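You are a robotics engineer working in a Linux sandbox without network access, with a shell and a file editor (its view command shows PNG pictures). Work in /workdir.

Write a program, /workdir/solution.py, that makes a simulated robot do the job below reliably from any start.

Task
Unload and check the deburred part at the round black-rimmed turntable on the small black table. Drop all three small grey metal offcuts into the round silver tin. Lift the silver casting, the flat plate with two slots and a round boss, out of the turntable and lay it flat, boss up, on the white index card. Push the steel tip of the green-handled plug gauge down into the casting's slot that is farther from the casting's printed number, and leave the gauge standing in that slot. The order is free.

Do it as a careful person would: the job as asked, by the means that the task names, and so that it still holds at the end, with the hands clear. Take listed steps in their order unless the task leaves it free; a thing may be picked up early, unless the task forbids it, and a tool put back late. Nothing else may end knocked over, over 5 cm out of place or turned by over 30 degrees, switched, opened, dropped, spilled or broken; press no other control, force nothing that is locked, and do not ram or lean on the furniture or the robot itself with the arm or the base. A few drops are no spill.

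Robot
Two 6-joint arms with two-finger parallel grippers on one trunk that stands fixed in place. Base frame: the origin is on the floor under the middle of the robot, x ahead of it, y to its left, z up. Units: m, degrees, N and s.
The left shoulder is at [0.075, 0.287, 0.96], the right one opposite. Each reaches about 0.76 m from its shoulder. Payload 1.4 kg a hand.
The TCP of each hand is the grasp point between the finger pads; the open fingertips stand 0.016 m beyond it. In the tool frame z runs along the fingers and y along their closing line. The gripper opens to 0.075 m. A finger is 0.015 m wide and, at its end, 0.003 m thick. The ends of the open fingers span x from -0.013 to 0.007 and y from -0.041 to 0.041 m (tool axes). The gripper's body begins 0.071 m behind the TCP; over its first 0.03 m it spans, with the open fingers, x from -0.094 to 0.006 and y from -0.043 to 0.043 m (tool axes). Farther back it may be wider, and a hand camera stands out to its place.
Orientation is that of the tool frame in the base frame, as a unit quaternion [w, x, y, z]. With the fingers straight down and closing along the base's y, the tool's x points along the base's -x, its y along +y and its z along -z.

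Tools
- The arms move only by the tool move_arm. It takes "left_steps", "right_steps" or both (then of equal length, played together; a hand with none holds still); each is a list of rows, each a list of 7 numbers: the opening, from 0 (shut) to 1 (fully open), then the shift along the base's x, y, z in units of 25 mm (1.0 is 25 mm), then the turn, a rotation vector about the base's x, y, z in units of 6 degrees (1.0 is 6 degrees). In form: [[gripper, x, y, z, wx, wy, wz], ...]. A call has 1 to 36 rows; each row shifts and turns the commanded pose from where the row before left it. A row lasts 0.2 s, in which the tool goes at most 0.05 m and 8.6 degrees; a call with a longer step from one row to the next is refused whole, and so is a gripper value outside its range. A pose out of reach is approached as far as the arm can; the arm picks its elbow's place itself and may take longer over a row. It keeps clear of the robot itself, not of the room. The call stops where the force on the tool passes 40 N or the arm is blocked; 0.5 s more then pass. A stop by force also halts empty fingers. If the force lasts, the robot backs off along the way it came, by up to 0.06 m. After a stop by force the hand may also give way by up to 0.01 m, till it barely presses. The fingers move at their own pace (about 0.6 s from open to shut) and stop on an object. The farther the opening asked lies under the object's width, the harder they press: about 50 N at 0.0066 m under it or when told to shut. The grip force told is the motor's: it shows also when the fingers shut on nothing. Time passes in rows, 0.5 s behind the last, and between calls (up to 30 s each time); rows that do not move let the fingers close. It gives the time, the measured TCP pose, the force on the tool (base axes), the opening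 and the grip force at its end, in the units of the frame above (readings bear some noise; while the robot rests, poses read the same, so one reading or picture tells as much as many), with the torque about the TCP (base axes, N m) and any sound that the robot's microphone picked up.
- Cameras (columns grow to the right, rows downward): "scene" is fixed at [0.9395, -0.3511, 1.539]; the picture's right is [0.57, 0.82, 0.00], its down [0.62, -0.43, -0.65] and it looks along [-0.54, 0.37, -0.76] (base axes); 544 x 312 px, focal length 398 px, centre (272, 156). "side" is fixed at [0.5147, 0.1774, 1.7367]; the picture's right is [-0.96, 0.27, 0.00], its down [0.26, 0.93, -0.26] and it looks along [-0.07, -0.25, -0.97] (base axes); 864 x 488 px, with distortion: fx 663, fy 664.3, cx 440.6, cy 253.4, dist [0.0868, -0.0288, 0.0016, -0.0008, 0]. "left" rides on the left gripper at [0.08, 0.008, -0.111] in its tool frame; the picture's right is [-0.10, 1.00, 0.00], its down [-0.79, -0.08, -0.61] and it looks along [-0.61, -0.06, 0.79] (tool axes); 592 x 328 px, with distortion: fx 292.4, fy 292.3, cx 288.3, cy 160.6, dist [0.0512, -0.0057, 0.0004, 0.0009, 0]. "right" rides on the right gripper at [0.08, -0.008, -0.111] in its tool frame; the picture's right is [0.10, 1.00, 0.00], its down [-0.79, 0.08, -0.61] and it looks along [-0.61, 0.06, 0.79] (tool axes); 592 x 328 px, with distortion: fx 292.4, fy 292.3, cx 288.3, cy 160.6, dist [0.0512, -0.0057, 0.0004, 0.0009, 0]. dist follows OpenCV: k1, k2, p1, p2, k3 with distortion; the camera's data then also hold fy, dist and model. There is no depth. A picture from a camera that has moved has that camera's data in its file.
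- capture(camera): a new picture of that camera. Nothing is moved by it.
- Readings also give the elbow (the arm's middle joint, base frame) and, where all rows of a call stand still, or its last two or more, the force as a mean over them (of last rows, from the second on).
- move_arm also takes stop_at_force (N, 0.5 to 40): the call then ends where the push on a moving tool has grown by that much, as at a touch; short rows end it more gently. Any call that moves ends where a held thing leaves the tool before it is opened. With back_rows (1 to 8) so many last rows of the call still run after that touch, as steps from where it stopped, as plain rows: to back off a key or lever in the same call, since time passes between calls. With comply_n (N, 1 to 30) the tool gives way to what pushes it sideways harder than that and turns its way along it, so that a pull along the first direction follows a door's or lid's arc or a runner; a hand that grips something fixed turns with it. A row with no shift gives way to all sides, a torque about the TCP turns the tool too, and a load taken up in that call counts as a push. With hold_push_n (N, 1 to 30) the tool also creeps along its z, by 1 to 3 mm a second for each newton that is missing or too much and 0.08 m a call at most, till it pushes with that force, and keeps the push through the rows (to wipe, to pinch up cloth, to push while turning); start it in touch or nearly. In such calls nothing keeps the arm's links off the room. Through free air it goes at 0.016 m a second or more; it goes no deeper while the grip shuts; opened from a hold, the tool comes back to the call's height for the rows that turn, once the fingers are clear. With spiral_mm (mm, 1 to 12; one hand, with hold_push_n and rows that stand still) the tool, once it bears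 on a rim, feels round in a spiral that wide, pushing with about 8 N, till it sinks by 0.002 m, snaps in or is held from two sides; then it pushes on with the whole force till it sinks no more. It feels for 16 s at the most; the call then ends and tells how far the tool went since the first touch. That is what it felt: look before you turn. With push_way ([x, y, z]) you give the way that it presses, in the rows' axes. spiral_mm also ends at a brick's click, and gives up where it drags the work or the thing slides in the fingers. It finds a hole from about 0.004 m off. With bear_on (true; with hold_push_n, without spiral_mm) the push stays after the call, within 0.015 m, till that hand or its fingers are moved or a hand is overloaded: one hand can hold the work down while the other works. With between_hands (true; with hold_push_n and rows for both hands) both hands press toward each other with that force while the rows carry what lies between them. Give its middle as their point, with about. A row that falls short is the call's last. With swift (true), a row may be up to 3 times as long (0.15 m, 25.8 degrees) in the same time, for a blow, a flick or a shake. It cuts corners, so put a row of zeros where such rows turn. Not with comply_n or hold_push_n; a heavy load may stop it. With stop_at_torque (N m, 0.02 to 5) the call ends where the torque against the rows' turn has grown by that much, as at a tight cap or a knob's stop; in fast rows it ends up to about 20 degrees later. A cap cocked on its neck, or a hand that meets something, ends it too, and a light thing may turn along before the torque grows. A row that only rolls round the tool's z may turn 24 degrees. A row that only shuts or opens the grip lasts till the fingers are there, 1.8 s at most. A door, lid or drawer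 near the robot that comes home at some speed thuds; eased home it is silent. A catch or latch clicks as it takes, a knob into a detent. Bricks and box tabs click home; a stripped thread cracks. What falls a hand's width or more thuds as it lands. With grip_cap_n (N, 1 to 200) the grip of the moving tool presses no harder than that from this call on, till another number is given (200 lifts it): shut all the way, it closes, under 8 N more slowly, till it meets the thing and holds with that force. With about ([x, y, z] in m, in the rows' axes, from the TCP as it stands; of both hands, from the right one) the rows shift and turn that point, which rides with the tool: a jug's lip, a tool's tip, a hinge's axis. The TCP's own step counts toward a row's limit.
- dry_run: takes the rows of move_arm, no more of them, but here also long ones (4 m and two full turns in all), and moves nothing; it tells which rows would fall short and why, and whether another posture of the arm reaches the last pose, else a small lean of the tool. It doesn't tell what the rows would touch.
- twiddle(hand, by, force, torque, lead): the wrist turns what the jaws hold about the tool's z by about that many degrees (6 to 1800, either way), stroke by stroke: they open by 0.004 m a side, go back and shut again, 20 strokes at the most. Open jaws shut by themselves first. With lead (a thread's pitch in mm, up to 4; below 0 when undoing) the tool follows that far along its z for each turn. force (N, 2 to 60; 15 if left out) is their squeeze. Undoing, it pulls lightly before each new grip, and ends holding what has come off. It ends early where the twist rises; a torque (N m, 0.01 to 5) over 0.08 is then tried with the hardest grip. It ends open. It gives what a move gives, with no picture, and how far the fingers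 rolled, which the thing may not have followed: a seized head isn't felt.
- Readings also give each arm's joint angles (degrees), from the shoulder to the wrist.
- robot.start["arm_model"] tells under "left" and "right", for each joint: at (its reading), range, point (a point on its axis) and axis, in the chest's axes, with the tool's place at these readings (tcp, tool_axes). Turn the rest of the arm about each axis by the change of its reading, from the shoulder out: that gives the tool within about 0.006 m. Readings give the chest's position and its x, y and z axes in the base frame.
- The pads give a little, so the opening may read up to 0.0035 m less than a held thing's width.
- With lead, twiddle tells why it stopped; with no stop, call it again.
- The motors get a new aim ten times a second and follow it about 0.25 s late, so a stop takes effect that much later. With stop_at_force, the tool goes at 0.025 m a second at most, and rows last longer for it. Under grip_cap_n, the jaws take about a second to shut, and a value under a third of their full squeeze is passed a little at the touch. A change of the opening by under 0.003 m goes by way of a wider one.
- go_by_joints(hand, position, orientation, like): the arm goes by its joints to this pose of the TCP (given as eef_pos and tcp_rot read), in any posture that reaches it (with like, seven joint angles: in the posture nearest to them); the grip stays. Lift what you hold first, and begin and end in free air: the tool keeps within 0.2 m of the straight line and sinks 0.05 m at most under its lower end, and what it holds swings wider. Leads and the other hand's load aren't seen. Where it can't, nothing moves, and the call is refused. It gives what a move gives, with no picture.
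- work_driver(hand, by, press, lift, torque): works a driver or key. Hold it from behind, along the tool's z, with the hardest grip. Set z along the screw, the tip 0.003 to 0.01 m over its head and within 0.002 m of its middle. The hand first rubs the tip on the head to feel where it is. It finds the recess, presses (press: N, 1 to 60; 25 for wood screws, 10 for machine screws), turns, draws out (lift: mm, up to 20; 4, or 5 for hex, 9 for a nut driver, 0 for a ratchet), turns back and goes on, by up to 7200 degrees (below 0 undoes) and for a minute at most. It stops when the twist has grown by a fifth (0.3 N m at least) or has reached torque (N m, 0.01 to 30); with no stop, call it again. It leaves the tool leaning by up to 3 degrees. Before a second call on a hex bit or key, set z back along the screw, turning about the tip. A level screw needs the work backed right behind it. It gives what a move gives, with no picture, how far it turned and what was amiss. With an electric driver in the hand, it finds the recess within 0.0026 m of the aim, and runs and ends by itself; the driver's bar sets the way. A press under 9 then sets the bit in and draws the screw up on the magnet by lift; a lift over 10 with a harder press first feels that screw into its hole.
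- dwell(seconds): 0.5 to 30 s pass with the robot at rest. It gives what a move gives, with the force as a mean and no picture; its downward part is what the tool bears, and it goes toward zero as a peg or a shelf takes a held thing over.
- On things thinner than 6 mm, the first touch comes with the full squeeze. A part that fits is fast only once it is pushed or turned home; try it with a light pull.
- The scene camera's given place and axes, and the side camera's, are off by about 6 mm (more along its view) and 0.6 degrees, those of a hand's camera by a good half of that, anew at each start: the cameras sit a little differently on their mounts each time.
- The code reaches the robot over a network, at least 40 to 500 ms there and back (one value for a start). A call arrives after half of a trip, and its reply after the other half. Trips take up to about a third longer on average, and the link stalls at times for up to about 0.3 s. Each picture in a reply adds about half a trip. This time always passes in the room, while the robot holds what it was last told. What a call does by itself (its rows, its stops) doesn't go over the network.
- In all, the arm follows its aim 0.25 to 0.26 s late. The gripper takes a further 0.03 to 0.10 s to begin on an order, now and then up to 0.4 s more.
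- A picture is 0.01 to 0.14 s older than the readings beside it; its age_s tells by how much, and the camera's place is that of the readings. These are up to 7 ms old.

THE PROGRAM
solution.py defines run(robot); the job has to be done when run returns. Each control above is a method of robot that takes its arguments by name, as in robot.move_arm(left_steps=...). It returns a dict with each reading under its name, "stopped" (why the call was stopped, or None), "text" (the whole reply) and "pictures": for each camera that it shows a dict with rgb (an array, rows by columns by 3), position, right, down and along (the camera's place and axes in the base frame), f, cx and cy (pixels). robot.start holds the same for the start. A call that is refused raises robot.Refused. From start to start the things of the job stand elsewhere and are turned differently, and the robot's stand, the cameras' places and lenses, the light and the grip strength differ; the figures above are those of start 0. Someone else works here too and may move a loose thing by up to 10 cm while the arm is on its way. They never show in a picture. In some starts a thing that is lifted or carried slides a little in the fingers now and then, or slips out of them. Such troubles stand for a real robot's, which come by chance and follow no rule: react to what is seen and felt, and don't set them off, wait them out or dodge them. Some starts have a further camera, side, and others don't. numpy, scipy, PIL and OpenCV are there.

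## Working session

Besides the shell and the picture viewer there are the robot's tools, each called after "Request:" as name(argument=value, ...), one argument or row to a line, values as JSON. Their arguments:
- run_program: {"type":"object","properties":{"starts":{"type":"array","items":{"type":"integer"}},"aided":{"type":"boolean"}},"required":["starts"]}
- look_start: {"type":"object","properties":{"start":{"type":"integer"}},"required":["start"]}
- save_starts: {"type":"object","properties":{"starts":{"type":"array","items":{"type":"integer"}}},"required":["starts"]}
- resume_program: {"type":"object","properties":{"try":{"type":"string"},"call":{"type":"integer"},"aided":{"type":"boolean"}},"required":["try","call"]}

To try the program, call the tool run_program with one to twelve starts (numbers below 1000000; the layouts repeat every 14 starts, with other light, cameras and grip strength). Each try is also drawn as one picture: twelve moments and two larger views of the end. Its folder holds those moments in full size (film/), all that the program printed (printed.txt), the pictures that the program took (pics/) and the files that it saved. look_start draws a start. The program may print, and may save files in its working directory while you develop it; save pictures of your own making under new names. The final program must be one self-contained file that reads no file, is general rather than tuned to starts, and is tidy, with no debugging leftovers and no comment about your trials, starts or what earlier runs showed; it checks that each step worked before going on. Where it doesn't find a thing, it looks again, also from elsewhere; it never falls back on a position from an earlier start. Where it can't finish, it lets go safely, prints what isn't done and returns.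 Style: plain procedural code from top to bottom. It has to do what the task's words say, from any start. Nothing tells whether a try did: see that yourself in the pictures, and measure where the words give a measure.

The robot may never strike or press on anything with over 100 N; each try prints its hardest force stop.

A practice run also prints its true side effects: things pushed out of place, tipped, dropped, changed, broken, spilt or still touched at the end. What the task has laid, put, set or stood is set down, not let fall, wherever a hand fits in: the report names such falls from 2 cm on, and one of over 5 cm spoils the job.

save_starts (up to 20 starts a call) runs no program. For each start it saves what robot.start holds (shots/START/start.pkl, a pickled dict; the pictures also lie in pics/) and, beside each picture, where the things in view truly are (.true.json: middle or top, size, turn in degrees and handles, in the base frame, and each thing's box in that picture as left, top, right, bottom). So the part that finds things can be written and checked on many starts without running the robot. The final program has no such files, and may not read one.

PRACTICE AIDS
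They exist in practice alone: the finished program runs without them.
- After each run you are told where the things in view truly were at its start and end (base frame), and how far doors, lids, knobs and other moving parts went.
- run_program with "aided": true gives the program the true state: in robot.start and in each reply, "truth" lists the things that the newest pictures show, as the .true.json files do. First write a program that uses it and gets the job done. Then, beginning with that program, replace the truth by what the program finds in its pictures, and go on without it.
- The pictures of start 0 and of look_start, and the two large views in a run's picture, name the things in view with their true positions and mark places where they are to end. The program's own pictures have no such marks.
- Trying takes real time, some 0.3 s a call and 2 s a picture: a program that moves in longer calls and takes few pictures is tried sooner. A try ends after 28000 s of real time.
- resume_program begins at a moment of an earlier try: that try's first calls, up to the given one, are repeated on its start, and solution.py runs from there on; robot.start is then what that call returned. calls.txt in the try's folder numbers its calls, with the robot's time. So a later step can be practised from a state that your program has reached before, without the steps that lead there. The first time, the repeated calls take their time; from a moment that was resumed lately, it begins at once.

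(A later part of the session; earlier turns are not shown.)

```bash
cd /workdir && ls && wc -l src/* && cat build.sh && cat src/3_motion.py
```

```text
P.json
build.sh
calib.py
data.py
dev.py
eng.py
ev.sh
ex
fake.py
fing.py
kin.py
lg.sh
lib0.py
mkres.py
mkx.py
models.py
ov.py
pics
runs
shots
solution.py
src
src_ctx3
src_run15
src_run17
src_run19
src_run24
start0
sub.py
t1.py
t10.py
t11.py
t12.py
t13.py
t14.py
t15.py
t16.py
t17.py
t18.py
t19.py
t2.py
t20.py
t21.py
t22.py
t23.py
t24.py
t25.py
t26.py
t27.py
t28.py
t29.py
t3.py
t30.py
t31.py
t32.py
t33.py
t34.py
t35.py
t36.py
t4.py
t5.py
t6.py
t7.py
t8.py
t9.py
tools.py
v
   321 src/1_geometry.py
   245 src/2_vision.py
   362 src/3_motion.py
   310 src/4_look.py
   724 src/5_job.py
   122 src/debug.py
  2084 total
#!/bin/bash
# build.sh            -> final solution.py
# build.sh "dict(verbose=1)" [experiment.py] -> with debug hooks
cd /workdir; cat src/[0-9]_*.py > solution.py
if [ -n "$1" ]; then echo -e "\n\nOPT=$1" >> solution.py; cat src/debug.py >> solution.py; [ -n "$2" ] && cat "$2" >> solution.py; fi
python3 -m py_compile solution.py && wc -l solution.py; rm -rf __pycache__
# ---------------------------------------------------------------- the arms' geometry
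# Joint angles are in degrees: base, shoulder, elbow, wrist, swing and roll, all zero when stretched upward.

UPPER_ARM, FOREARM, WRIST = 0.264, 0.2522, 0.0739
WRIST_IN_TOOL = np.array([-0.044, 0.0, -0.1664])
JOINT_RANGE = np.array([[-100, -40, 20, -70, -83, -114], [100, 112, 150, 97.5, 83, 114]])
STIFFNESS = np.radians([80, 80, 80, 10, 10, 10])    # N m per degree
FRICTION = np.array([0.25, 0.7, 0.6, 0.3, 0.25, 0.35])
MOST_BIAS = np.array([0.6, 1.2, 1.4, 2.8, 1.2, 1])
GRIP_WIDTHS = dict(offcut=(0.004, 0.025), casting=(0.02, 0.045), gauge=(0.008, 0.02))


def joints_for(arm, T):
    """The joint angles for a pose, or for each of a stack of poses."""
    x, y, z, place = np.moveaxis(T[..., :3, :], (-1, -2), (0, 1))
    wrist = (place + x * WRIST_IN_TOOL[0] + z * WRIST_IN_TOOL[2]).T - arm["base"]
    base = np.arctan2(wrist[..., 1], wrist[..., 0])
    cos, sin = np.cos(base), np.sin(base)
    pitch = np.arctan2(z[0] * cos + z[1] * sin, -z[2])
    level = -np.array([np.cos(pitch) * cos, np.cos(pitch) * sin, np.sin(pitch)])
    ahead = np.hypot(wrist[..., 0], wrist[..., 1]) - 0.02 - WRIST * np.sin(pitch)
    above = wrist[..., 2] + WRIST * np.cos(pitch)
    bend = (ahead ** 2 + above ** 2 - UPPER_ARM ** 2 - FOREARM ** 2) / (2 * UPPER_ARM * FOREARM)
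    elbow = np.arccos(np.clip(bend, -1, 1))
    shoulder = np.arctan2(ahead, above) - np.arctan2(FOREARM * np.sin(elbow), UPPER_ARM + FOREARM * np.cos(elbow))
    swing = np.arcsin(np.clip(z[0] * sin - z[1] * cos, -1, 1))
    roll = np.arctan2(-(y * level).sum(0), (x * level).sum(0))
    return np.degrees([base, shoulder, elbow, np.pi - pitch - shoulder - elbow, swing, roll]).T


def link_frames(arm, joints):
    """The frame at each joint, and last the tool's."""
    offsets, frames = (arm["base"], (0.02, 0, 0), UP * UPPER_ARM, UP * FOREARM, UP * WRIST, (0, 0, 0)), [np.eye(4)]
    for offset, axis, angle in zip(offsets, "zyyyxz", joints):
        frames.append(frames[-1] @ pose(offset) @ turned(axis, angle))
    return frames[1:] + [frames[-1] @ pose(-WRIST_IN_TOOL)]


def range_left(arm, T):
    """How many degrees the joint nearest to its limit has left at a pose as it would be read."""
    joints = joints_for(arm, T)
    return np.minimum(joints - JOINT_RANGE[0], JOINT_RANGE[1] - joints).min(-1)


def jacobian(arm, joints, point=(0, 0, 0)):
    """The step of a point in the tool frame for a radian of each joint."""
    frames = np.array(link_frames(arm, joints))
    axes = frames[range(6), :3, [2, 1, 1, 1, 0, 2]]
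    return np.c_[np.cross(axes, apply(frames[6], point) - frames[:6, :3, 3]), axes].T


def sag(arm, joints):
    """How far each joint gives way to the load."""
    return -jacobian(arm, joints, arm["load_point"])[2] * arm["load"] / STIFFNESS


def error_terms(arm, T):
    """How offsets, own weight, load and a shifted frame each move the hand away from a pose as it is read."""
    joints = joints_for(arm, T)
    twists, own = np.radians(jacobian(arm, joints)), -jacobian(arm, joints, (-0.04, 0, -0.1))[2]
    frame = np.eye(6)
    frame[:3, 3:] = np.cross(np.eye(3), T[:3, 3] - [0.55, 0, TABLE_HEIGHT]).T
    return np.c_[twists, twists * own, twists * sag(arm, joints) * STIFFNESS, frame, np.kron(np.eye(2), T[:3, :3])]


ERROR_USUAL = np.r_[0, 0, 0.3, 0.8, 0, 0, 0, 0.5, 1, 1, 1, 0, 0, 0.03, 0.05, 0.3, 0.3, 0, np.zeros(12)]
ERROR_SPREAD = np.r_[0.5, 0.6, 0.8, 1.2, 0.8, 0.8, 0, 1, 1.5, 3, 3, 3, 0, 0.06, 0.1, 0.4, 0.4, 0.4,
                     spread(5, 0.4, 4, 0.3), spread(1, 0.4)]
ERROR_LOCAL = spread(1.2, 0.3)


def nearness(T, poses):
    """One for equal poses, falling to zero as they part."""
    return np.exp(-(((poses - T)[..., :3, :] * [1, 1, 1, 10]) ** 2).sum((-1, -2)))


def hand_error(arm, T):
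    """The step from a pose as it is read to where the hand truly is."""
    return error_terms(arm, T) @ arm["errors"] + nearness(T, arm["seen_at"]) @ arm["local_errors"]


def learn_error(arm, error, covariance):
    """Add a measured error at the present pose and refit the arm's errors as a Gaussian process."""
    arm["samples"].append((arm["read"], error_terms(arm, arm["read"]), error, covariance))
    poses, terms, errors, covariances = (np.array(column) for column in zip(*arm["samples"]))
    terms = np.vstack(terms)
    local = np.kron([nearness(T, poses) for T in poses], np.diag(ERROR_LOCAL ** 2))
    gains = np.linalg.solve(terms * ERROR_SPREAD ** 2 @ terms.T + local + block_diag(*covariances),
                            errors.ravel() - terms @ ERROR_USUAL)
    arm.update(errors=ERROR_USUAL + ERROR_SPREAD ** 2 * (gains @ terms), seen_at=poses,
               local_errors=gains.reshape(-1, 6) * ERROR_LOCAL ** 2)


def true_pose(arm):
    return nudge(arm["read"], hand_error(arm, arm["read"]))


def as_read(arm, T):
    """What the arm reads when the hand truly is at T."""
    return nudge(T, -hand_error(arm, nudge(T, -hand_error(arm, T))))


def reaches(arm, *poses):
    return all(range_left(arm, T) > -8 and range_left(arm, as_read(arm, T)) > 1.5 for T in poses)


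def hand_at(T, opening):
    return dict(kind="hand", model=hand_model(round(opening * 1000)), T=T)


LINKS = [model([], [prism(circle(x, 0, radius, 8), -45, length * 1000 + 40)])
         for x, radius, length in ((0, 55, UPPER_ARM), (-25, 65, FOREARM), (0, 50, WRIST))]
LINK_POINTS = [surface_points(link["solids"], 0.035) for link in LINKS]


def arm_body(arm, T=None):
    """The hand and the links as things, where they are or with the hand at T."""
    T, opening = (true_pose(arm), arm["width"]) if T is None else (T, FULL_OPENING)
    frames = link_frames(arm, joints_for(arm, T))
    return [hand_at(T, opening), *(dict(kind="link", model=link, T=frame) for link, frame in zip(LINKS, frames[1:]))]


def gaps_to(things, arm, T, opening, load=None):
    """The gap between each thing and an arm with its hand at T, load included; the other arm gets more room."""
    points = hand_model(round(opening * 1000))["points"]
    if load:
        points = np.r_[points, apply(arm["grip"], SURFACES[load["kind"]])]
    points, frames = apply(T, points), link_frames(arm, joints_for(arm, T))
    links = np.vstack([apply(frame, surface) for frame, surface in zip(frames[2:], LINK_POINTS[1:])])
    gaps = np.array([depth_outside(points, [thing]).min() for thing in things])
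    for k, thing in enumerate(things):
        if thing["kind"] in ("hand", "link"):
            gaps[k] = min(gaps[k], depth_outside(links, [thing], 0.08).min() - 0.028)
    return gaps


def clearance(arm, T, opening, things, load=None):
    return gaps_to(things, arm, T, opening, load).min()


# ---------------------------------------------------------------- moving

def take_readings(cell, reply):
    """Note the arms' readings; fingers that have closed much further have lost what they held."""
    for side, arm in cell["arms"].items():
        w, x, y, z = reply[side + "_tcp_rot"]
        arm.update(read=pose(reply[side + "_eef_pos"], Rotation.from_quat([x, y, z, w]).as_matrix()),
                   width=reply[side + "_gripper_width"], posture=list(reply[side + "_joint angles"]))
        if arm["held"] and arm["width"] < GRIP_WIDTHS[arm["held"]["kind"]][0]:
            arm.update(held=None, load=0)
        if arm["held"]:
            arm["held"]["T"] = true_pose(arm) @ arm["grip"]


def leading(arm, share):
    """The command that bears a share of the load's weight with the hand where it is."""
    joints = joints_for(arm, arm["read"])
    return link_frames(arm, joints + arm["bias"] - share * sag(arm, joints))[-1]


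def go_by_joints(robot, arm, aim):
    x, y, z, w = Rotation.from_matrix(aim[:3, :3]).as_quat().tolist()
    return robot.go_by_joints(hand=arm["side"], position=aim[:3, 3].tolist(), orientation=[w, x, y, z],
                              like=arm["posture"])


def order(robot, arm, aims):
    """The one call that takes the command through some poses.

    A load hangs so far below its command that move_arm takes the arm for blocked, so it goes by the joints.
    """
    if arm["load"]:
        with suppress(robot.Refused):
            return go_by_joints(robot, arm, aims[-1])
    rows = [[arm["opening"] / FULL_OPENING, *(step[:3] / 0.025), *(np.degrees(step[3:]) / 6)]
            for step in map(step_between, [arm["command"], *aims], aims)]
    return robot.move_arm(**{arm["side"] + "_steps": np.array(rows).tolist()}, grip_cap_n=arm["squeeze"])


def send(cell, arm, aims):
    """Command a series of poses; tells whether they were run through with nothing lost on the way."""
    robot, held, size = cell["robot"], arm["held"], 2 if arm["load"] else 36
    with suppress(robot.Refused):
        for part in (aims[first:first + size] for first in range(0, len(aims), size)):
            reply, arm["command"] = order(robot, arm, part), part[-1]
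            take_readings(cell, reply)
            if reply["stopped"] or "out of reach" in reply["text"]:
                # The command is no longer known, so it is set anew to hold the hand where it is.
                arm["command"] = leading(arm, 1)
                take_readings(cell, go_by_joints(robot, arm, arm["command"]))
                return False
            if arm["held"] is not held:
                return False
        return True
    return False


def path_length(start, end):
    """The length of a step, with a degree counted as 5 mm."""
    step = step_between(start, end)
    return max(np.linalg.norm(step[:3]), np.degrees(np.linalg.norm(step[3:])) * 0.005)


def straight(start, end, spacing=0.015):
    step, count = step_between(start, end), int(path_length(start, end) / spacing) + 1
    return [nudge(start, step * k / count) for k in range(1, count + 1)]


def follow(cell, arm, path, pace, learn=True):
    """Run along poses as they are read, at most pace a row, leading each joint by its friction, bias and sag."""
    path, pace = [arm["read"], *path], min(pace, 0.012) if arm["load"] else pace
    joints = joints_for(arm, np.array(path))
    marks = np.cumsum([0] + [path_length(a, b) + 1e-9 for a, b in zip(path, path[1:])])
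    stops = [marks[-1]]
    while stops[0] > 0:
        stops.insert(0, stops[0] - min(pace, 0.0015 + marks[-1] - stops[0], 0.004 + 0.7 * stops[0]))
    reached, way, aims = joints[0], np.zeros(6), [arm["command"]]
    lead = joints_for(arm, arm["command"]) - reached + sag(arm, reached)
    for stop in stops[1:]:
        wanted = np.array([np.interp(stop, marks, angles) for angles in joints.T])
        moving = np.abs(wanted - reached) > 0.08 * FRICTION
        way, reached = np.where(moving, np.sign(wanted - reached), way), np.where(moving, wanted, reached)
        lead = np.where(moving, way * arm["friction"] * (1 + arm["load"] / 12) + arm["bias"], lead)
        aims += straight(aims[-1], link_frames(arm, reached + lead - sag(arm, reached))[-1], 0.04)
    done = send(cell, arm, aims[1:])
    arm["way"] = np.where(way, way, arm["way"])
    if done and learn:
        short = np.clip(reached - joints_for(arm, arm["read"]), -3, 3) * np.abs(way)
        friction = np.clip(arm["friction"] + 0.4 * way * short, 0.3 * FRICTION, 2 * FRICTION)
        bias = np.clip(arm["bias"] + short - way * (friction - arm["friction"]), -MOST_BIAS, MOST_BIAS)
        arm.update(friction=friction, bias=bias)
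    return done


MISS_WEIGHTS = np.diag([1, 1, 1, 0.05, 0.05, 0.05])


def correction(arm, miss, weights):
    """The pose that makes up for a miss with few joints, since each may overshoot, most if it turns back."""
    joints, options = joints_for(arm, arm["read"]), []
    effects = weights @ np.radians(jacobian(arm, joints))
    for used in list(product((0, 1), repeat=6))[1:]:
        change = np.linalg.lstsq(effects * used, miss, rcond=1e-6)[0]
        doubt = FRICTION * np.where(change * arm["way"] < 0, 0.25, 0.08) * used + 0.1 * np.abs(change)
        options.append((((effects @ change - miss) ** 2).sum() + ((effects * doubt) ** 2).sum(), change))
    return link_frames(arm, joints + min(options, key=lambda option: option[0])[1])[-1]


def settle(cell, arm, goal, within, weights=MISS_WEIGHTS):
    """Close in on a true pose through free air until the readings agree; fails if it stays well off."""
    aim = as_read(arm, goal)
    for tries_left in range(6, -1, -1):
        miss = weights @ step_between(arm["read"], aim)
        if np.linalg.norm(miss) < within or not tries_left:
            break
        if not follow(cell, arm, [correction(arm, miss, weights)], 0.005):
            return False
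    if np.linalg.norm(miss) > within + 0.004:
        arm.update(friction=FRICTION, bias=np.zeros(6))    # what was learnt against an obstacle is wrong
    return np.linalg.norm(miss) <= within + 0.004


def move_straight(cell, arm, goal, pace=0.008, within=None, weights=MISS_WEIGHTS):
    """Go straight to a true pose; without a tolerance the hand may meet something at the end."""
    done = follow(cell, arm, straight(arm["read"], as_read(arm, goal)), pace, learn=within is not None)
    return done and (within is None or settle(cell, arm, goal, within, weights))


def set_opening(cell, arm, opening, squeeze=FULL_SQUEEZE):
    if opening != arm["opening"]:
        arm.update(opening=opening, squeeze=squeeze)
        send(cell, arm, [arm["command"]])


def backed_off(T, height):
    """A hand pose drawn back to a height above itself, halfway between upward and along the fingers."""
    way = UP - T[:3, 2]
    return pose(way / way[2] * height) @ T


def withdraw(cell, arm, height):
    move_straight(cell, arm, backed_off(true_pose(arm), height), 0.012)


def other_arm(cell, arm):
    return cell["arms"]["left" if arm["side"] == "right" else "right"]


def parking_pose(cell, arm):
    y = one(cell, "table")["T"][1, 3] + 0.13 if arm["side"] == "left" else -0.42
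    return pose((0.27, y, 0.98)) @ hand_pose(0, 0)


def obstacles(cell, arm, without=None, parked=False):
    """All that an arm has to keep clear of, the other arm as it stands or parked."""
    other = other_arm(cell, arm)
    return [*others(cell, arm["held"], without), *cell["room"],
            *arm_body(other, parking_pose(cell, other) if parked else None)]


def air_over_table(cell):
    """The layer in which a thing may turn up that someone has moved."""
    return dict(kind="air", model=MODELS["air"], T=one(cell, "table")["T"])


def routes(arm, start, end):
    """Ways between two poses as they are read: straight ones, then by the joints, ever higher."""
    line = straight(start, end)
    part = np.arange(1, len(line) + 1) / len(line)
    hump = np.clip(np.minimum(part, 1 - part) * 4, 0, 1) ** 0.6
    first, last = joints_for(arm, start), joints_for(arm, end)
    for height in (0, 0.015, 0.03, 0.05, 0.08, 0.12, 0.18):
        if np.abs(first - last).max() < 90:
            yield [raised(T, height * h) for T, h in zip(line, hump)]
        lift = np.array([0, -110 * height, 0, 0, 0, 0])
        yield [link_frames(arm, first + k * (last - first) + h * lift)[-1] for k, h in zip(part, hump)]


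def travel(cell, arm, goal, low=False, within=0.003):
    """Take the hand to a true pose by a way that keeps clear of everything; low ways are for loads."""
    things, end = obstacles(cell, arm) + ([] if low else [air_over_table(cell)]), as_read(arm, goal)
    margin, pace = (0.012, 0.025) if low else (0.018, 0.038)

    def gaps(T):
        return gaps_to(things, arm, nudge(T, hand_error(arm, T)), arm["width"], arm["held"])

    # Near its ends a way may be as close to a thing as they are, but it may end inside nothing except air.
    floor = [-np.inf if thing["kind"] == "air" else 0.002 for thing in things]
    ends = [(arm["read"], gaps(arm["read"])), (end, np.maximum(gaps(end), floor))]

    def spare_room(T):
        return (gaps(T) - np.min([g - 0.002 + 0.2 * distance(T, E) for E, g in ends], 0).clip(max=margin)).min()

    least_range = min(0, range_left(arm, arm["read"]))
    best, most = None, -0.004
    for path in routes(arm, arm["read"], end):
        if range_left(arm, np.array(path)).min() >= least_range:
            spare = min(map(spare_room, path))
            if spare > most:
                best, most = path, spare
            if spare >= 0:
                break
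    return best is not None and follow(cell, arm, best, pace) and settle(cell, arm, goal, within)


def best_option(options, penalty):
    """Of options given as (cost, ...), the least sum of cost and penalty and its option; None if all are barred."""
    best, least = None, np.inf
    for cost, *option in sorted(options, key=lambda option: option[0]):
        if cost >= least:
            break
        total = cost + penalty(*option)
        if total < least:
            best, least = option, total
    return least, best


def tightness(gap, least, enough):
    """A penalty for a narrow gap."""
    return np.where(gap < least, np.inf, 3 * (np.maximum(enough - gap, 0) / (enough - least)) ** 2)
```

```bash
cd /workdir && cat src/5_job.py
```

```text
# ---------------------------------------------------------------- picking up and setting down

HOVER = 0.06


def just_above_table(T, opening, gap):
    """A hand pose shifted up or down till its fingertips are that far from the table."""
    tips = [(x, y * (opening / 2 + 0.003), 0.016) for x in (-0.007, 0.007) for y in (-1, 1)]
    return raised(T, TABLE_HEIGHT + gap - apply(T, tips)[:, 2].min())


def low_obstacles(cell, arm, without=None):
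    """Obstacles for planning work right on the table's top, with the other arm parked."""
    table, *things = obstacles(cell, arm, without, parked=True)
    top, *fixtures = table["model"]["solids"]
    return [dict(table, model=dict(solids=[top]), T=raised(table["T"], -0.007)),
            dict(table, model=dict(solids=fixtures)), *things]


def grasp_penalty(cell, arm, T, opening, things, height):
    """Bars a hand pose that can't be reached, and counts narrow gaps and earlier failures against it."""
    if not reaches(arm, T, backed_off(T, height)):
        return np.inf
    narrow = 0
    for rise in (0, 0.02, 0.04):
        narrow = max(narrow, tightness(clearance(arm, backed_off(T, rise), opening, things), 0.002, 0.008))
        if narrow == np.inf:
            break
    return narrow + (max(12 - range_left(arm, T), 0) / 8) ** 2 + 2 * (nearness(T, cell["failed grasps"]) ** 10).sum()


def go(cell, arm, goal, low=False, within=0.006):
    """Travel to a pose, at last after parking the other hand; fails also if a load is lost on the way."""
    held = arm["held"]
    for attempt in range(4):
        if attempt == 2:
            park(cell, other_arm(cell, arm))
        arrived = travel(cell, arm, goal, low, within)
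        if arrived or arm["held"] is not held:
            break
    return arrived and arm["held"] is held


def approach(cell, arm, thing, grasp, opening, height):
    """Bring the open fingers round a thing, looking on the way; fails if anything is not as expected."""
    relative = np.linalg.inv(thing["T"]) @ grasp
    if not go(cell, arm, backed_off(grasp, height)):
        return False
    set_opening(cell, arm, opening)
    views = [hand_view(cell, arm), *fixed_views(cell)]
    if not all_in_place(cell, views) or not confirm(cell, thing, views[:1], freedom(thing) / 2):
        return False
    if (move_straight(cell, arm, backed_off(thing["T"] @ relative, 0.02), 0.012, within=0.004)
            and confirm(cell, thing, [hand_view(cell, arm)], freedom(thing) / 2)
            and move_straight(cell, arm, thing["T"] @ relative, within=0.0015)):
        return True
    withdraw(cell, arm, 0.04)
    return False


def take(cell, arm, thing, grasp, opening, height, squeeze=FULL_SQUEEZE):
    """Grip a thing; tells whether the fingers hold something of its width."""
    if approach(cell, arm, thing, grasp, opening, height):
        set_opening(cell, arm, 0, squeeze)
        thing["sure"] = False
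        least, most = GRIP_WIDTHS[thing["kind"]]
        if least < arm["width"] < most:
            arm.update(held=thing, grip=np.linalg.inv(true_pose(arm)) @ thing["T"], taken_at=true_pose(arm))
            return True
        set_opening(cell, arm, opening)
        withdraw(cell, arm, height)
    cell["failed grasps"] = np.r_[cell["failed grasps"], [grasp]]
    return False


def measure_load(cell, arm, views):
    """Find how the held thing sits in the hand, where it may have slid or pivoted; tells whether it was seen."""
    thing, rest, results = arm["held"], others(cell, arm["held"]), []
    least, hand = LEAST_SUPPORT[thing["kind"]], true_pose(arm)
    for pivot, deviations in [(0, spread(2.5, 3)), *product((0, -20, 20, -40, 40), [spread(7, 9)])]:
        trial = dict(thing, T=hand @ turned("y", pivot) @ arm["grip"])
        value = refine(views, trial, rest, deviations)[0]
        worst = min((v * count + 5) / (count + 12) for v, count in (support([view], [trial], rest) for view in views))
        results.append((value + worst - 0.15 * bool(results), value, trial["T"]))
        if value > 1.5 * least and worst > 0.25:
            break
    _, value, T = max(results, key=lambda result: result[0])
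    if value > least:
        thing["T"], arm["grip"] = T, np.linalg.inv(hand) @ T
    return value > least


def lift(cell, arm, height):
    """Raise what has just been gripped and see how it sits; tells whether it is up and still held."""
    goal = raised(true_pose(arm), height)
    for _ in range(3):
        if not arm["held"] or move_straight(cell, arm, goal, 0.005, within=0.008):
            break
    if arm["held"]:
        measure_load(cell, arm, [hand_view(cell, arm), *fixed_views(cell)])
    return arm["held"] is not None and true_pose(arm)[2, 3] > goal[2, 3] - 0.013


def lower(cell, arm, goal):
    """Bring the held thing down to where a hand pose would put it; tells whether it has got there."""
    place = goal @ arm["grip"]
    move_straight(cell, arm, raised(goal, 0.015), 0.01, within=0.003)
    if arm["held"] and measure_load(cell, arm, all_views(cell)) and reaches(arm, place @ np.linalg.inv(arm["grip"])):
        goal = place @ np.linalg.inv(arm["grip"])
    for height, pace, within in ((0.005, 0.005, 0.002), (-0.002, 0.003, None)):
        if arm["held"]:
            move_straight(cell, arm, raised(goal, height), pace, within)
    return arm["held"] is not None and true_pose(arm)[2, 3] < goal[2, 3] + 0.008


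def let_go(cell, arm, play):
    """Hand a load's weight over to what it rests on, and open the fingers by some play."""
    if arm["load"]:
        send(cell, arm, straight(arm["command"], leading(arm, 0)))
    arm.update(held=None, load=0)
    set_opening(cell, arm, arm["width"] + play)


def leave(cell, arm):
    """Let go of the held thing where it rests, draw back and see how it has come to lie."""
    thing, deviations = arm["held"], spread(3, 4, 2, 3)
    lying_gauge = thing["kind"] == "gauge" and tilt(thing["T"]) > 45
    let_go(cell, arm, 0.014 if lying_gauge else 0.021)
    withdraw(cell, arm, 0.04)
    if lying_gauge:
        x, y, _ = apply(thing["T"], UP * HANDLE_MIDDLE)
        thing["T"], deviations = flat_pose(x, y, 0, heading(-thing["T"][:3, 2])) @ GAUGE_LYING, SLIDING
    confirm(cell, thing, all_views(cell), deviations)


def put_back(cell, arm):
    """Set a thing that is still held down where it was taken, or else on whatever is under it."""
    if arm["held"] and go(cell, arm, raised(arm["taken_at"], 0.03), low=True):
        lower(cell, arm, arm["taken_at"])
    elif arm["held"]:
        things, poses = obstacles(cell, arm), [raised(true_pose(arm), -drop) for drop in np.arange(0, 0.2, 0.002)]
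        touching = (T for T in poses if clearance(arm, T, arm["width"], things, arm["held"]) < 0.001)
        lower(cell, arm, next(touching, poses[0]))
    if arm["held"]:
        leave(cell, arm)


def post_watcher(cell, arm, targets, away, avoid, **wishes):
    """Set the other hand to watch some points where an arm is going to work, or else park it."""
    park(cell, arm)
    if not watch(cell, other_arm(cell, arm), targets, away, avoid, **wishes):
        park(cell, other_arm(cell, arm))


# ---------------------------------------------------------------- offcuts

def plan_offcut_grasp(cell, offcut):
    """The arm, hand pose, opening and squeeze with which to take an offcut, best across its width.

    Its ends are slanted, so lengthwise it is taken softly and by the corners of its long side.
    """
    yaw, options = heading(offcut["T"][:3, 0]), []
    things = {side: low_obstacles(cell, arm, offcut) for side, arm in cell["arms"].items()}
    for flip, skew, lean, side, (quarter, opening, extra) in product(
            (0, 180), (0, -12, 12, -24, 24), range(-32, 49, 8), (0, -6, 6),
            ((0, 0.034, 0), (0, 0.026, 0.8), (0, 0.021, 3), (90, 0.036, 3.5), (90, 0.03, 5))):
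        centre = apply(offcut["T"], (0, -0.005 if quarter else 0, 0))
        T = turned("z", yaw + flip + quarter + skew) @ turned("x", side) @ hand_pose(0, lean)
        T = just_above_table(pose(centre - 0.012 * T[:3, 2]) @ T, opening, 0.0015)
        cost = (skew / 15) ** 2 + (lean / 25) ** 2 + (side / 5) ** 2 + extra
        options += [(cost + np.linalg.norm(centre - arm["base"]) / 0.1, arm, T, opening, 8 if quarter else FULL_SQUEEZE)
                    for arm in cell["arms"].values()]

    def penalty(arm, T, opening, _):
        return grasp_penalty(cell, arm, T, opening, things[arm["side"]], HOVER)

    return best_option(options, penalty)[1]


def plan_drop(cell, arm):
    """The hand pose in which to let go of an offcut: as deep in the tin as is safe, beside those already there."""
    tin, things, options = one(cell, "tin"), obstacles(cell, arm), []
    outward = heading(tin["T"][:3, 3] - arm["base"])
    spots = at_height(np.r_[[(0, 0)], circle(0, 0, 0.009, 4), circle(0, 0, 0.017, 8)], 0)
    for swing, lean, spot, height in product((0, -25, 25, -50, 50), range(0, 49, 8), spots, (0.02, 0.03, 0.045, 0.06)):
        T = hand_pose(outward + swing, lean)
        crowding = sum(max(1 - np.linalg.norm(spot - used) / 0.024, 0) for used in cell["drop spots"])
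        cost = abs(swing) / 100 + abs(lean - 16) / 50 + height / 0.012 + 2 * crowding
        T = pose(tin["T"][:3, 3] + spot + UP * height - apply(T, arm["grip"][:3, 3])) @ T
        options.append((cost, T, 0.07 - height, spot))

    def penalty(T, rise, _):
        if not reaches(arm, T, raised(T, rise)):
            return np.inf
        return tightness(clearance(arm, T, arm["width"] + 0.012, things), 0.004, 0.012)

    return best_option(options, penalty)[1]


def drop_in_tin(cell, arm):
    """Carry the held offcut over the tin, make sure of the tin, and let go inside it."""
    for _ in range(4):
        plan = arm["held"] and look_for(cell, "tin") and plan_drop(cell, arm)
        if not plan:
            return
        (goal, rise, spot), tin = plan, one(cell, "tin")
        offset = pose(-tin["T"][:3, 3]) @ goal
        if not go(cell, arm, raised(goal, rise)):
            continue
        view = hand_view(cell, arm)
        if not confirm(cell, tin, [view], spread(3, 0.01, 0.2)):
            find_again(cell, "tin", [view, *fixed_views(cell)])
            continue
        goal = pose(tin["T"][:3, 3]) @ offset
        if move_straight(cell, arm, goal, within=0.004) and arm["held"]:
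            cell["things"] = others(cell, arm["held"])
            let_go(cell, arm, 0.012)
            cell["drop spots"].append(spot)
            cell["offcuts left"] -= 1
        move_straight(cell, arm, raised(goal, rise), 0.012)


def offcuts_are_cleared(cell):
    return cell["offcuts left"] == 0


def clear_offcuts(cell):
    surveys = cell["surveys"]
    for _ in range(12):
        if offcuts_are_cleared(cell) or cell["surveys"] > surveys + 4 or not look_for(cell, "tin"):
            return
        for offcut in sorted(all_of(cell, "offcut"), key=lambda thing: -thing["T"][1, 3]):
            plan = offcut["sure"] and plan_offcut_grasp(cell, offcut)
            if plan:
                arm, grasp, opening, squeeze = plan
                park(cell, other_arm(cell, arm))
                if take(cell, arm, offcut, grasp, opening, HOVER, squeeze):
                    withdraw(cell, arm, HOVER)
                    drop_in_tin(cell, arm)
                    put_back(cell, arm)
                break
        else:
            survey(cell)


# ---------------------------------------------------------------- casting

CASTING_WEIGHT = 6.3
CASTING_OPENING = 0.06
CASTING_CORNERS = at_height(np.array([(84, -50), (84, 50), (-85, 50), (-85, 7), (-62, -50)]) / 1000, 0)
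CARRY_HEIGHT = 0.075


def off_centre(card, points):
    """A cost for how far points lie from the card's middle."""
    return np.linalg.norm(apply(np.linalg.inv(card["T"]), points)[..., :2] / [0.014, 0.010], axis=-1) ** 1.5


def casting_places(cell):
    """Costs and poses in which the casting lies on or near the card, clear of its neighbours."""
    card, size = one(cell, "card"), 0.002
    things = low_obstacles(cell, cell["arms"]["left"], one(cell, "casting"))[1:]
    grid = plane_grid(middle(card) - 0.21, middle(card) + 0.21, TABLE_HEIGHT, size)
    gaps = np.min([depth_outside(grid.reshape(-1, 3) + UP * z, things, 0.02) for z in (0.004, 0.02, 0.048)], 0)
    gaps = gaps.reshape(grid.shape[:2]).astype(np.float32)
    costs = np.where(inside_table(one(cell, "table"), grid) > 0.03, off_centre(card, grid), np.inf)
    places = []
    for yaw in range(-180, 180, 5):
        footprint = np.zeros((101, 101), np.uint8)
        outline = (apply(turned("z", yaw), CASTING_CORNERS)[:, [1, 0]] / size).round().astype(np.int32) + 50
        cv2.fillConvexPoly(footprint, cv2.convexHull(outline), 1)
        total = costs + tightness(cv2.erode(gaps, footprint, borderValue=0), 0.002, 0.008)
        while total.min() < np.inf:
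            i, j = np.unravel_index(total.argmin(), total.shape)
            places.append((total[i, j], flat_pose(*grid[i, j] + UP * 0.002, yaw)))
            near = 2 + int(total[i, j] / 2)
            total[max(i - near, 0):i + near + 1, max(j - near, 0):j + near + 1] = np.inf
    return places


def plan_casting_place(arm, grip, places, things):
    """The cost and the hand pose of the best place for the casting, held as given.

    The casting may come down on one long edge, since it then pivots between the pads and lies flat.
    """
    costs, poses = (np.array(column) for column in zip(*places))
    options = []
    for pivot in (0, -8, 8, -16, 16, -28, 28):
        hands = poses @ np.linalg.inv(grip) @ turned("y", pivot)
        totals = costs + (pivot / 6) ** 2 + (joints_for(arm, hands)[:, 5] / 90) ** 2
        options += [(totals[k], hands[k]) for k in np.flatnonzero(range_left(arm, hands) > -3)]

    def penalty(T):
        if not reaches(arm, T, raised(T, CARRY_HEIGHT)):
            return np.inf
        return tightness(clearance(arm, T, CASTING_OPENING, things), 0.004, 0.012)

    return best_option(sorted(options, key=lambda option: option[0])[:300], penalty)


def plan_casting_grasp(cell, places):
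    """The arm and the grasp round the boss that can both lift the casting and lay it down.

    The fingers close along the casting's length, so that its weight can't swing it between the pads.
    """
    casting, options = one(cell, "casting"), []
    things = {side: low_obstacles(cell, arm, casting) for side, arm in cell["arms"].items()}
    for arm, side, skew, lean in product(cell["arms"].values(), (-90, 90), (0, -6, 6, -12, 12), range(10, 71, 5)):
        T = casting["T"] @ pose(BOSS + UP * 0.005) @ hand_pose(side + skew, lean)
        options.append(((skew / 3) ** 2 + ((lean - 45) / 25) ** 2, arm, T))
    least = min(cost for cost, _ in places)

    def penalty(arm, T):
        if not reaches(arm, raised(T, 0.035)):
            return np.inf
        narrow = grasp_penalty(cell, arm, T, CASTING_OPENING, things[arm["side"]], 0.04)
        if narrow < np.inf:
            narrow += plan_casting_place(arm, np.linalg.inv(T) @ casting["T"], places, things[arm["side"]])[0] - least
< truncated lines 319-406 >
...in [(None, 0), *product(cell["arms"].values(), (-40, 40))]:
        if arm:
            park(cell, other_arm(cell, arm))
            watch(cell, arm, corners, 0.2, turn=turn)
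        pairs = [(ink(cell, view, 1), ink(cell, view, -1)) for view in all_views(cell)]
        left, right = np.sum([(0.004, 0.004), *(pair for pair in pairs if None not in pair)], 0)
        if max(left, right) > 3 * min(left, right):
            cell["number side"] = np.sign(left - right)
            return


# ---------------------------------------------------------------- gauge

GAUGE_OPENING = 0.029


def gauge_grip(facing, lean, from_tip, gap=0.0007):
    """Where the lying gauge is in the tool frame when it is taken across its handle."""
    T = hand_pose(facing, lean)
    T = just_above_table(pose(apply(GAUGE_LYING, UP * from_tip) - 0.011 * T[:3, 2]) @ T, GAUGE_OPENING, gap)
    return np.linalg.inv(T) @ GAUGE_LYING


def slot_bottom(cell):
    """The middle of the slot that is farther from the number, on the card."""
    return one(cell, "casting")["T"] @ pose(SLOT * [1, -cell["number side"], 0])


def plan_insertion(cell, arm, grip, things):
    """The cost and the hand pose that best stands the gauge, held as given, in its slot."""
    def penalty(T):
        if not reaches(arm, T, raised(T, 0.04), backed_off(T, 0.04)):
            return np.inf
        return tightness(clearance(arm, T, GAUGE_OPENING + 0.007, things), 0.005, 0.015)

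    poses = [pose(slot_bottom(cell)[:3, 3]) @ turned("z", yaw) @ np.linalg.inv(grip) for yaw in range(0, 360, 6)]
    return best_option([(((joints_for(arm, T)[4:] / [25, 60]) ** 2).sum(), T) for T in poses], penalty)


def standing_grips(cell, things):
    """The grips from which the gauge can be stood in its slot, each with its cost and its arm."""
    options = []
    for arm in cell["arms"].values():
        for facing, lean in [(180, lean) for lean in range(-45, -14, 5)] + [(0, 45), (0, 55)]:
            grip = gauge_grip(facing, lean, 0.071)
            cost = plan_insertion(cell, arm, grip, things[arm["side"]])[0] + ((abs(lean) - 35) / 15) ** 2
            if cost < np.inf:
                options.append((cost, arm, grip))
    return options


def gauge_penalty(cell, arm, lying, grip, things):
    return grasp_penalty(cell, arm, lying @ np.linalg.inv(grip), GAUGE_OPENING, things[arm["side"]], 0.04)


def plan_gauge_grasp(cell, lying, grips, things):
    """The cost, the arm and the best of some grips for the gauge as it lies."""
    return best_option(grips, lambda arm, grip: gauge_penalty(cell, arm, lying, grip, things))


def turning_grips(cell, things):
    """The grips in which the gauge can be taken as it lies now, each with its cost and its arm."""
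    options = []
    for arm, facing, lean, from_tip, gap in product(cell["arms"].values(), (0, 180), range(-24, 49, 12),
                                                    (0.042, 0.055, 0.07), (0.0007, 0.004)):
        grip = gauge_grip(facing, lean, from_tip, gap)
        cost = gauge_penalty(cell, arm, one(cell, "gauge")["T"], grip, things)
        if cost < np.inf:
            options.append((cost + (lean / 25) ** 2 + abs(from_tip - 0.05) / 0.03 + 4 * (gap > 0.001), arm, grip))
    return options


def plan_gauge_turn(cell, grips, things):
    """An arm, a grip and a new place for the gauge, from which it can be taken in a standing grip."""
    centre, table, turning = middle(one(cell, "gauge")), one(cell, "table"), turning_grips(cell, things)
    if not grips or not turning:
        return None
    options, least = [], min(cost for cost, _, _ in grips)
    spots = plane_grid(centre - 0.3, centre + 0.3, 0, 0.015).reshape(-1, 3)
    for yaw in range(0, 360, 15):
        lying = turned("z", yaw) @ GAUGE_LYING
        margins = inside_table(table, spots[:, None] + apply(lying, [UP * 0, UP * 0.085])).min(1)
        costs = np.linalg.norm((spots - centre)[:, :2], axis=1) / 0.05 + np.maximum(0.012 - margins, 0) / 0.008
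        options += [(costs[k], pose(spots[k]) @ lying) for k in np.flatnonzero(margins > 0.004)]
    grips = [(cost - least, arm, grip) for cost, arm, grip in grips if cost < least + 1.2]

    def penalty(lying):
        if not any(range_left(arm, lying @ np.linalg.inv(grip)) > 2 for _, arm, grip in grips):
            return np.inf
        total = tightness(depth_outside(apply(lying, SURFACES["gauge"]), things["left"][1:]).min(), 0.005, 0.015)
        for choice in (grips, turning):
            if total < np.inf:
                total += plan_gauge_grasp(cell, lying, choice, things)[0]
        return total

    plan = best_option(options, penalty)[1]
    return plan and (*plan_gauge_grasp(cell, *plan, turning, things)[1], *plan)


def turn_gauge(cell, arm, grip, lying):
    """Lay the gauge down in a new place, keeping it low over the table; tells whether that worked."""
    gauge = one(cell, "gauge")
    park(cell, other_arm(cell, arm))
    if take(cell, arm, gauge, gauge["T"] @ np.linalg.inv(grip), GAUGE_OPENING, 0.04) and lift(cell, arm, 0.02):
        goal = lying @ np.linalg.inv(arm["grip"])
        goal = goal if reaches(arm, goal) else lying @ np.linalg.inv(grip)
        if go(cell, arm, raised(goal, 0.02), low=True) and lower(cell, arm, goal):
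            leave(cell, arm)
            return True
    put_back(cell, arm)
    return False


def watch_slot(cell, arm, grip, grasp):
    """Set the other hand to look along the slot, clear of the arm that will bring the gauge."""
    plan = plan_insertion(cell, arm, grip, low_obstacles(cell, arm, one(cell, "gauge")))[1] or []
    hands = [hand for T in plan for hand in (T, raised(T, 0.04), backed_off(T, 0.04))] + [backed_off(grasp, 0.02)]
    targets = apply(slot_bottom(cell), [(x, 0, z) for x in (-0.02, 0, 0.02) for z in (0.017, 0.035, 0.055)])
    post_watcher(cell, arm, targets, 0.2, [part for hand in hands for part in arm_body(arm, hand)],
                 along=heading(slot_bottom(cell)[:3, 0]))


def measure_gauge(cell, arm):
    """Find the held gauge against the casting itself; fails if either is not where it should be."""
    if not arm["held"]:
        return False
    casting, views = one(cell, "casting"), all_views(cell)
    if not confirm(cell, casting, views, SLIDING):
        return False
    for view in views:
        fit([view], [casting], [(view, view["T"], spread(1, 0.2))], (1.5, 1), others(cell, casting))
    return measure_load(cell, arm, views)


def tip_in_slot(cell):
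    """The end of the gauge's tip, measured from the bottom of its slot."""
    return apply(np.linalg.inv(slot_bottom(cell)), one(cell, "gauge")["T"][:3, 3])


def hand_for_tip(cell, arm, tip):
    """The hand pose that holds the gauge upright with its tip at a place measured from the slot's bottom."""
    gauge = one(cell, "gauge")["T"]
    axis = np.cross(gauge[:3, 2], UP)
    step = np.r_[apply(slot_bottom(cell), tip) - gauge[:3, 3], unit(axis) * np.radians(tilt(gauge))]
    return nudge(true_pose(arm), step, gauge[:3, 3])


def tip_weights(cell, arm):
    """What counts in a miss of the hand: mainly how far it takes the tip across the slot."""
    to_tip = np.eye(6)
    to_tip[:3, 3:] = np.cross(np.eye(3), arm["held"]["T"][:3, 3] - true_pose(arm)[:3, 3]).T
    return block_diag(np.diag([0.2, 1, 0.4]) @ slot_bottom(cell)[:3, :3].T, 0.02 * np.eye(3)) @ to_tip


def is_seated(cell, most_tilt, most_off):
    along, across, height = np.abs(tip_in_slot(cell))
    return tilt(one(cell, "gauge")["T"]) < most_tilt and along < 0.025 and max(across, height) < most_off


def bring_gauge(cell, arm):
    """Hold the gauge upright over its slot, with the other hand watching."""
    plan = plan_insertion(cell, arm, arm["grip"], low_obstacles(cell, arm))[1]
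    if not plan or not go(cell, arm, raised(*plan, PLATE + 0.02), low=True):
        return False
    if is_parked(cell, other_arm(cell, arm)):
        watch_slot(cell, arm, arm["grip"], true_pose(arm))
    return measure_gauge(cell, arm)


def line_up_gauge(cell, arm, across):
    """Bring the tip just over the slot, so far across its middle, correcting by what is seen."""
    for height in (0.008, 0.003, 0.003, 0.003):
        goal = hand_for_tip(cell, arm, (0, across, PLATE + height))
        move_straight(cell, arm, goal, 0.004, 0.0007, tip_weights(cell, arm))
        if not measure_gauge(cell, arm):
            return False
        if height < 0.005 and abs(tip_in_slot(cell)[1] - across) < 0.001 and tilt(arm["held"]["T"]) < 2.5:
            break
    return True


def find_slot(cell, arm):
    """Try the tip in the slot till it sinks in, lined up anew each time and mostly against the way it slid off."""
    across = 0
    for next_offset in (-0.001, 0, -0.002, 0.001, 0.002, 0):
        if not line_up_gauge(cell, arm, across):
            return False
        move_straight(cell, arm, hand_for_tip(cell, arm, (0, across, PLATE - 0.007)), 0.001)
        if not measure_gauge(cell, arm):
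            return False
        if tip_in_slot(cell)[2] < PLATE - 0.003:
            return True
        across = next_offset * np.sign(tip_in_slot(cell)[1])
    return False


def push_gauge_home(cell, arm):
    """Push the tip down the slot and ease off; tells whether the gauge then stands upright on the bottom."""
    for depth in (0.004, -0.003, -0.001, -0.006, -0.001, -0.001):
        move_straight(cell, arm, hand_for_tip(cell, arm, tip_in_slot(cell) * [1, 1, 0] + UP * depth), 0.002)
        if not measure_gauge(cell, arm) or tip_in_slot(cell)[2] > PLATE - 0.003:
            return False
        if depth == -0.001 and is_seated(cell, 3, 0.003):
            return True
    return False


def insert_gauge(cell, arm, grip):
    """Take the gauge in a standing grip and leave it in its slot, or else where it was."""
    gauge = one(cell, "gauge")
    grasp = gauge["T"] @ np.linalg.inv(grip)
    watch_slot(cell, arm, grip, grasp)
    lifted = take(cell, arm, gauge, grasp, GAUGE_OPENING, 0.04) and lift(cell, arm, 0.03)
    for _ in range(3 if lifted else 0):
        if bring_gauge(cell, arm) and find_slot(cell, arm) and push_gauge_home(cell, arm):
            leave(cell, arm)
        if arm["held"]:
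            move_straight(cell, arm, raised(true_pose(arm), max(PLATE + 0.02 - tip_in_slot(cell)[2], 0)), 0.004)
        if not (arm["held"] and look_for(cell, "casting") and casting_is_placed(cell)):
            break
        watch_slot(cell, arm, arm["grip"], true_pose(arm))
    put_back(cell, arm)


def gauge_is_standing(cell):
    return is_known(cell, "casting", "gauge") and is_seated(cell, 10, 0.006)


def stand_gauge(cell):
    """Stand the gauge in the casting on the card, after turning it on the table if no good grip reaches it."""
    if casting_is_placed(cell):
        read_number(cell)
    patience = 5
    for _ in range(8):
        if not casting_is_placed(cell) or not look_for(cell, "gauge") or gauge_is_standing(cell):
            return
        gauge = one(cell, "gauge")
        things = {side: low_obstacles(cell, arm, gauge) for side, arm in cell["arms"].items()}
        grips = standing_grips(cell, things)
        cost, plan = plan_gauge_grasp(cell, gauge["T"], grips, things)
        turn = cost > patience and plan_gauge_turn(cell, grips, things)
        if turn:
            patience += 4 * turn_gauge(cell, *turn)
        elif plan:
            insert_gauge(cell, *plan)
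        else:
            survey(cell)


# ---------------------------------------------------------------- the job

STEPS = [(clear_offcuts, offcuts_are_cleared, "not all three offcuts are in the tin"),
         (place_casting, casting_is_placed, "the casting does not lie flat on the card"),
         (stand_gauge, gauge_is_standing, "the gauge does not stand in the slot farther from the number")]


def room(table):
    """Further things to keep clear of: the trunk's beam, the bench to the left, the pins round the turntable."""
    return [dict(kind="room", model=model([], [prism(*block)]), T=T) for block, T in (
        ((rectangle(30, 0, 280, 900), 0, 870), np.eye(4)),
        ((rectangle(0, 550, 2000, 500), -700, 700), table["T"]),
        ((circle(0, 0, 97), 0, 58), table["T"]))]


def set_up(robot):
    """The state of the work: both arms, the fixed cameras and the things found."""
    start = robot.start
    cell = {"robot": robot, "arms": {}, "cameras": {}, "things": [], "room": [], "surveys": 0, "blank surveys": 0,
            "offcuts left": 3, "drop spots": [], "failed grasps": np.zeros((0, 4, 4)), "number side": 1}
    for side, y in (("left", 0.3), ("right", -0.3)):
        cell["arms"][side] = dict(
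            side=side, base=np.array(start["chest position"]) + [0.06, y, 0], opening=FULL_OPENING,
            squeeze=FULL_SQUEEZE, held=None, grip=None, load=0, load_point=np.zeros(3),
            friction=FRICTION, bias=np.zeros(6), way=np.zeros(6),
            samples=[], errors=ERROR_USUAL, seen_at=np.zeros((0, 4, 4)), local_errors=np.zeros((0, 6)))
    take_readings(cell, start)
    for side, arm in cell["arms"].items():
        arm.update(command=arm["read"], mount=camera_mount(arm, start["pictures"][side]))
    return cell


def look_for_table(cell):
    """Find the table and what is on it with the fixed cameras, helped by the hands' if need be."""
    pictures, arms, helpers = cell["robot"].start["pictures"], cell["arms"].values(), []
    views = {name: make_view(pictures[name]) for name in ("scene", "side") if name in pictures}
    for _ in range(3):
        table = find_table([mask_arms(view, arms) for view in views.values()] + helpers)
        if table:
            cell.update(things=[table], room=room(table), cameras={name: view["T"] for name, view in views.items()})
            for kind in ("casting", "tin", "card", "gauge"):
                find_again(cell, kind, list(views.values()))
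            for thing in all_of(cell, "casting"):
                thing["sure"] = False
            return True
        for arm in arms:
            move_straight(cell, arm, pose((0.04, 0, 0.01)) @ true_pose(arm) @ turned("y", -6), 0.02)
        helpers = [dict(capture(cell, arm["side"]), T=true_pose(arm) @ arm["mount"]) for arm in arms]
        views = {name: capture(cell, name) for name in views}
    return False


def run(robot):
    cell = set_up(robot)
    if not look_for_table(cell):
        print("Nothing is done: the table with the turntable was not found.")
        return
    for _ in range(3):
        survey(cell)
        for step, is_done, _ in STEPS:
            if not is_done(cell):
                step(cell)
        for arm in cell["arms"].values():
            park(cell, arm)
        all_in_place(cell, fixed_views(cell))
        left_open = [complaint for _, is_done, complaint in STEPS if not is_done(cell)]
        if not left_open:
            print("Done: the offcuts are in the tin, the casting is on the card, the gauge stands in its slot.")
            return
    print("Not done: " + "; ".join(left_open) + ".")
```

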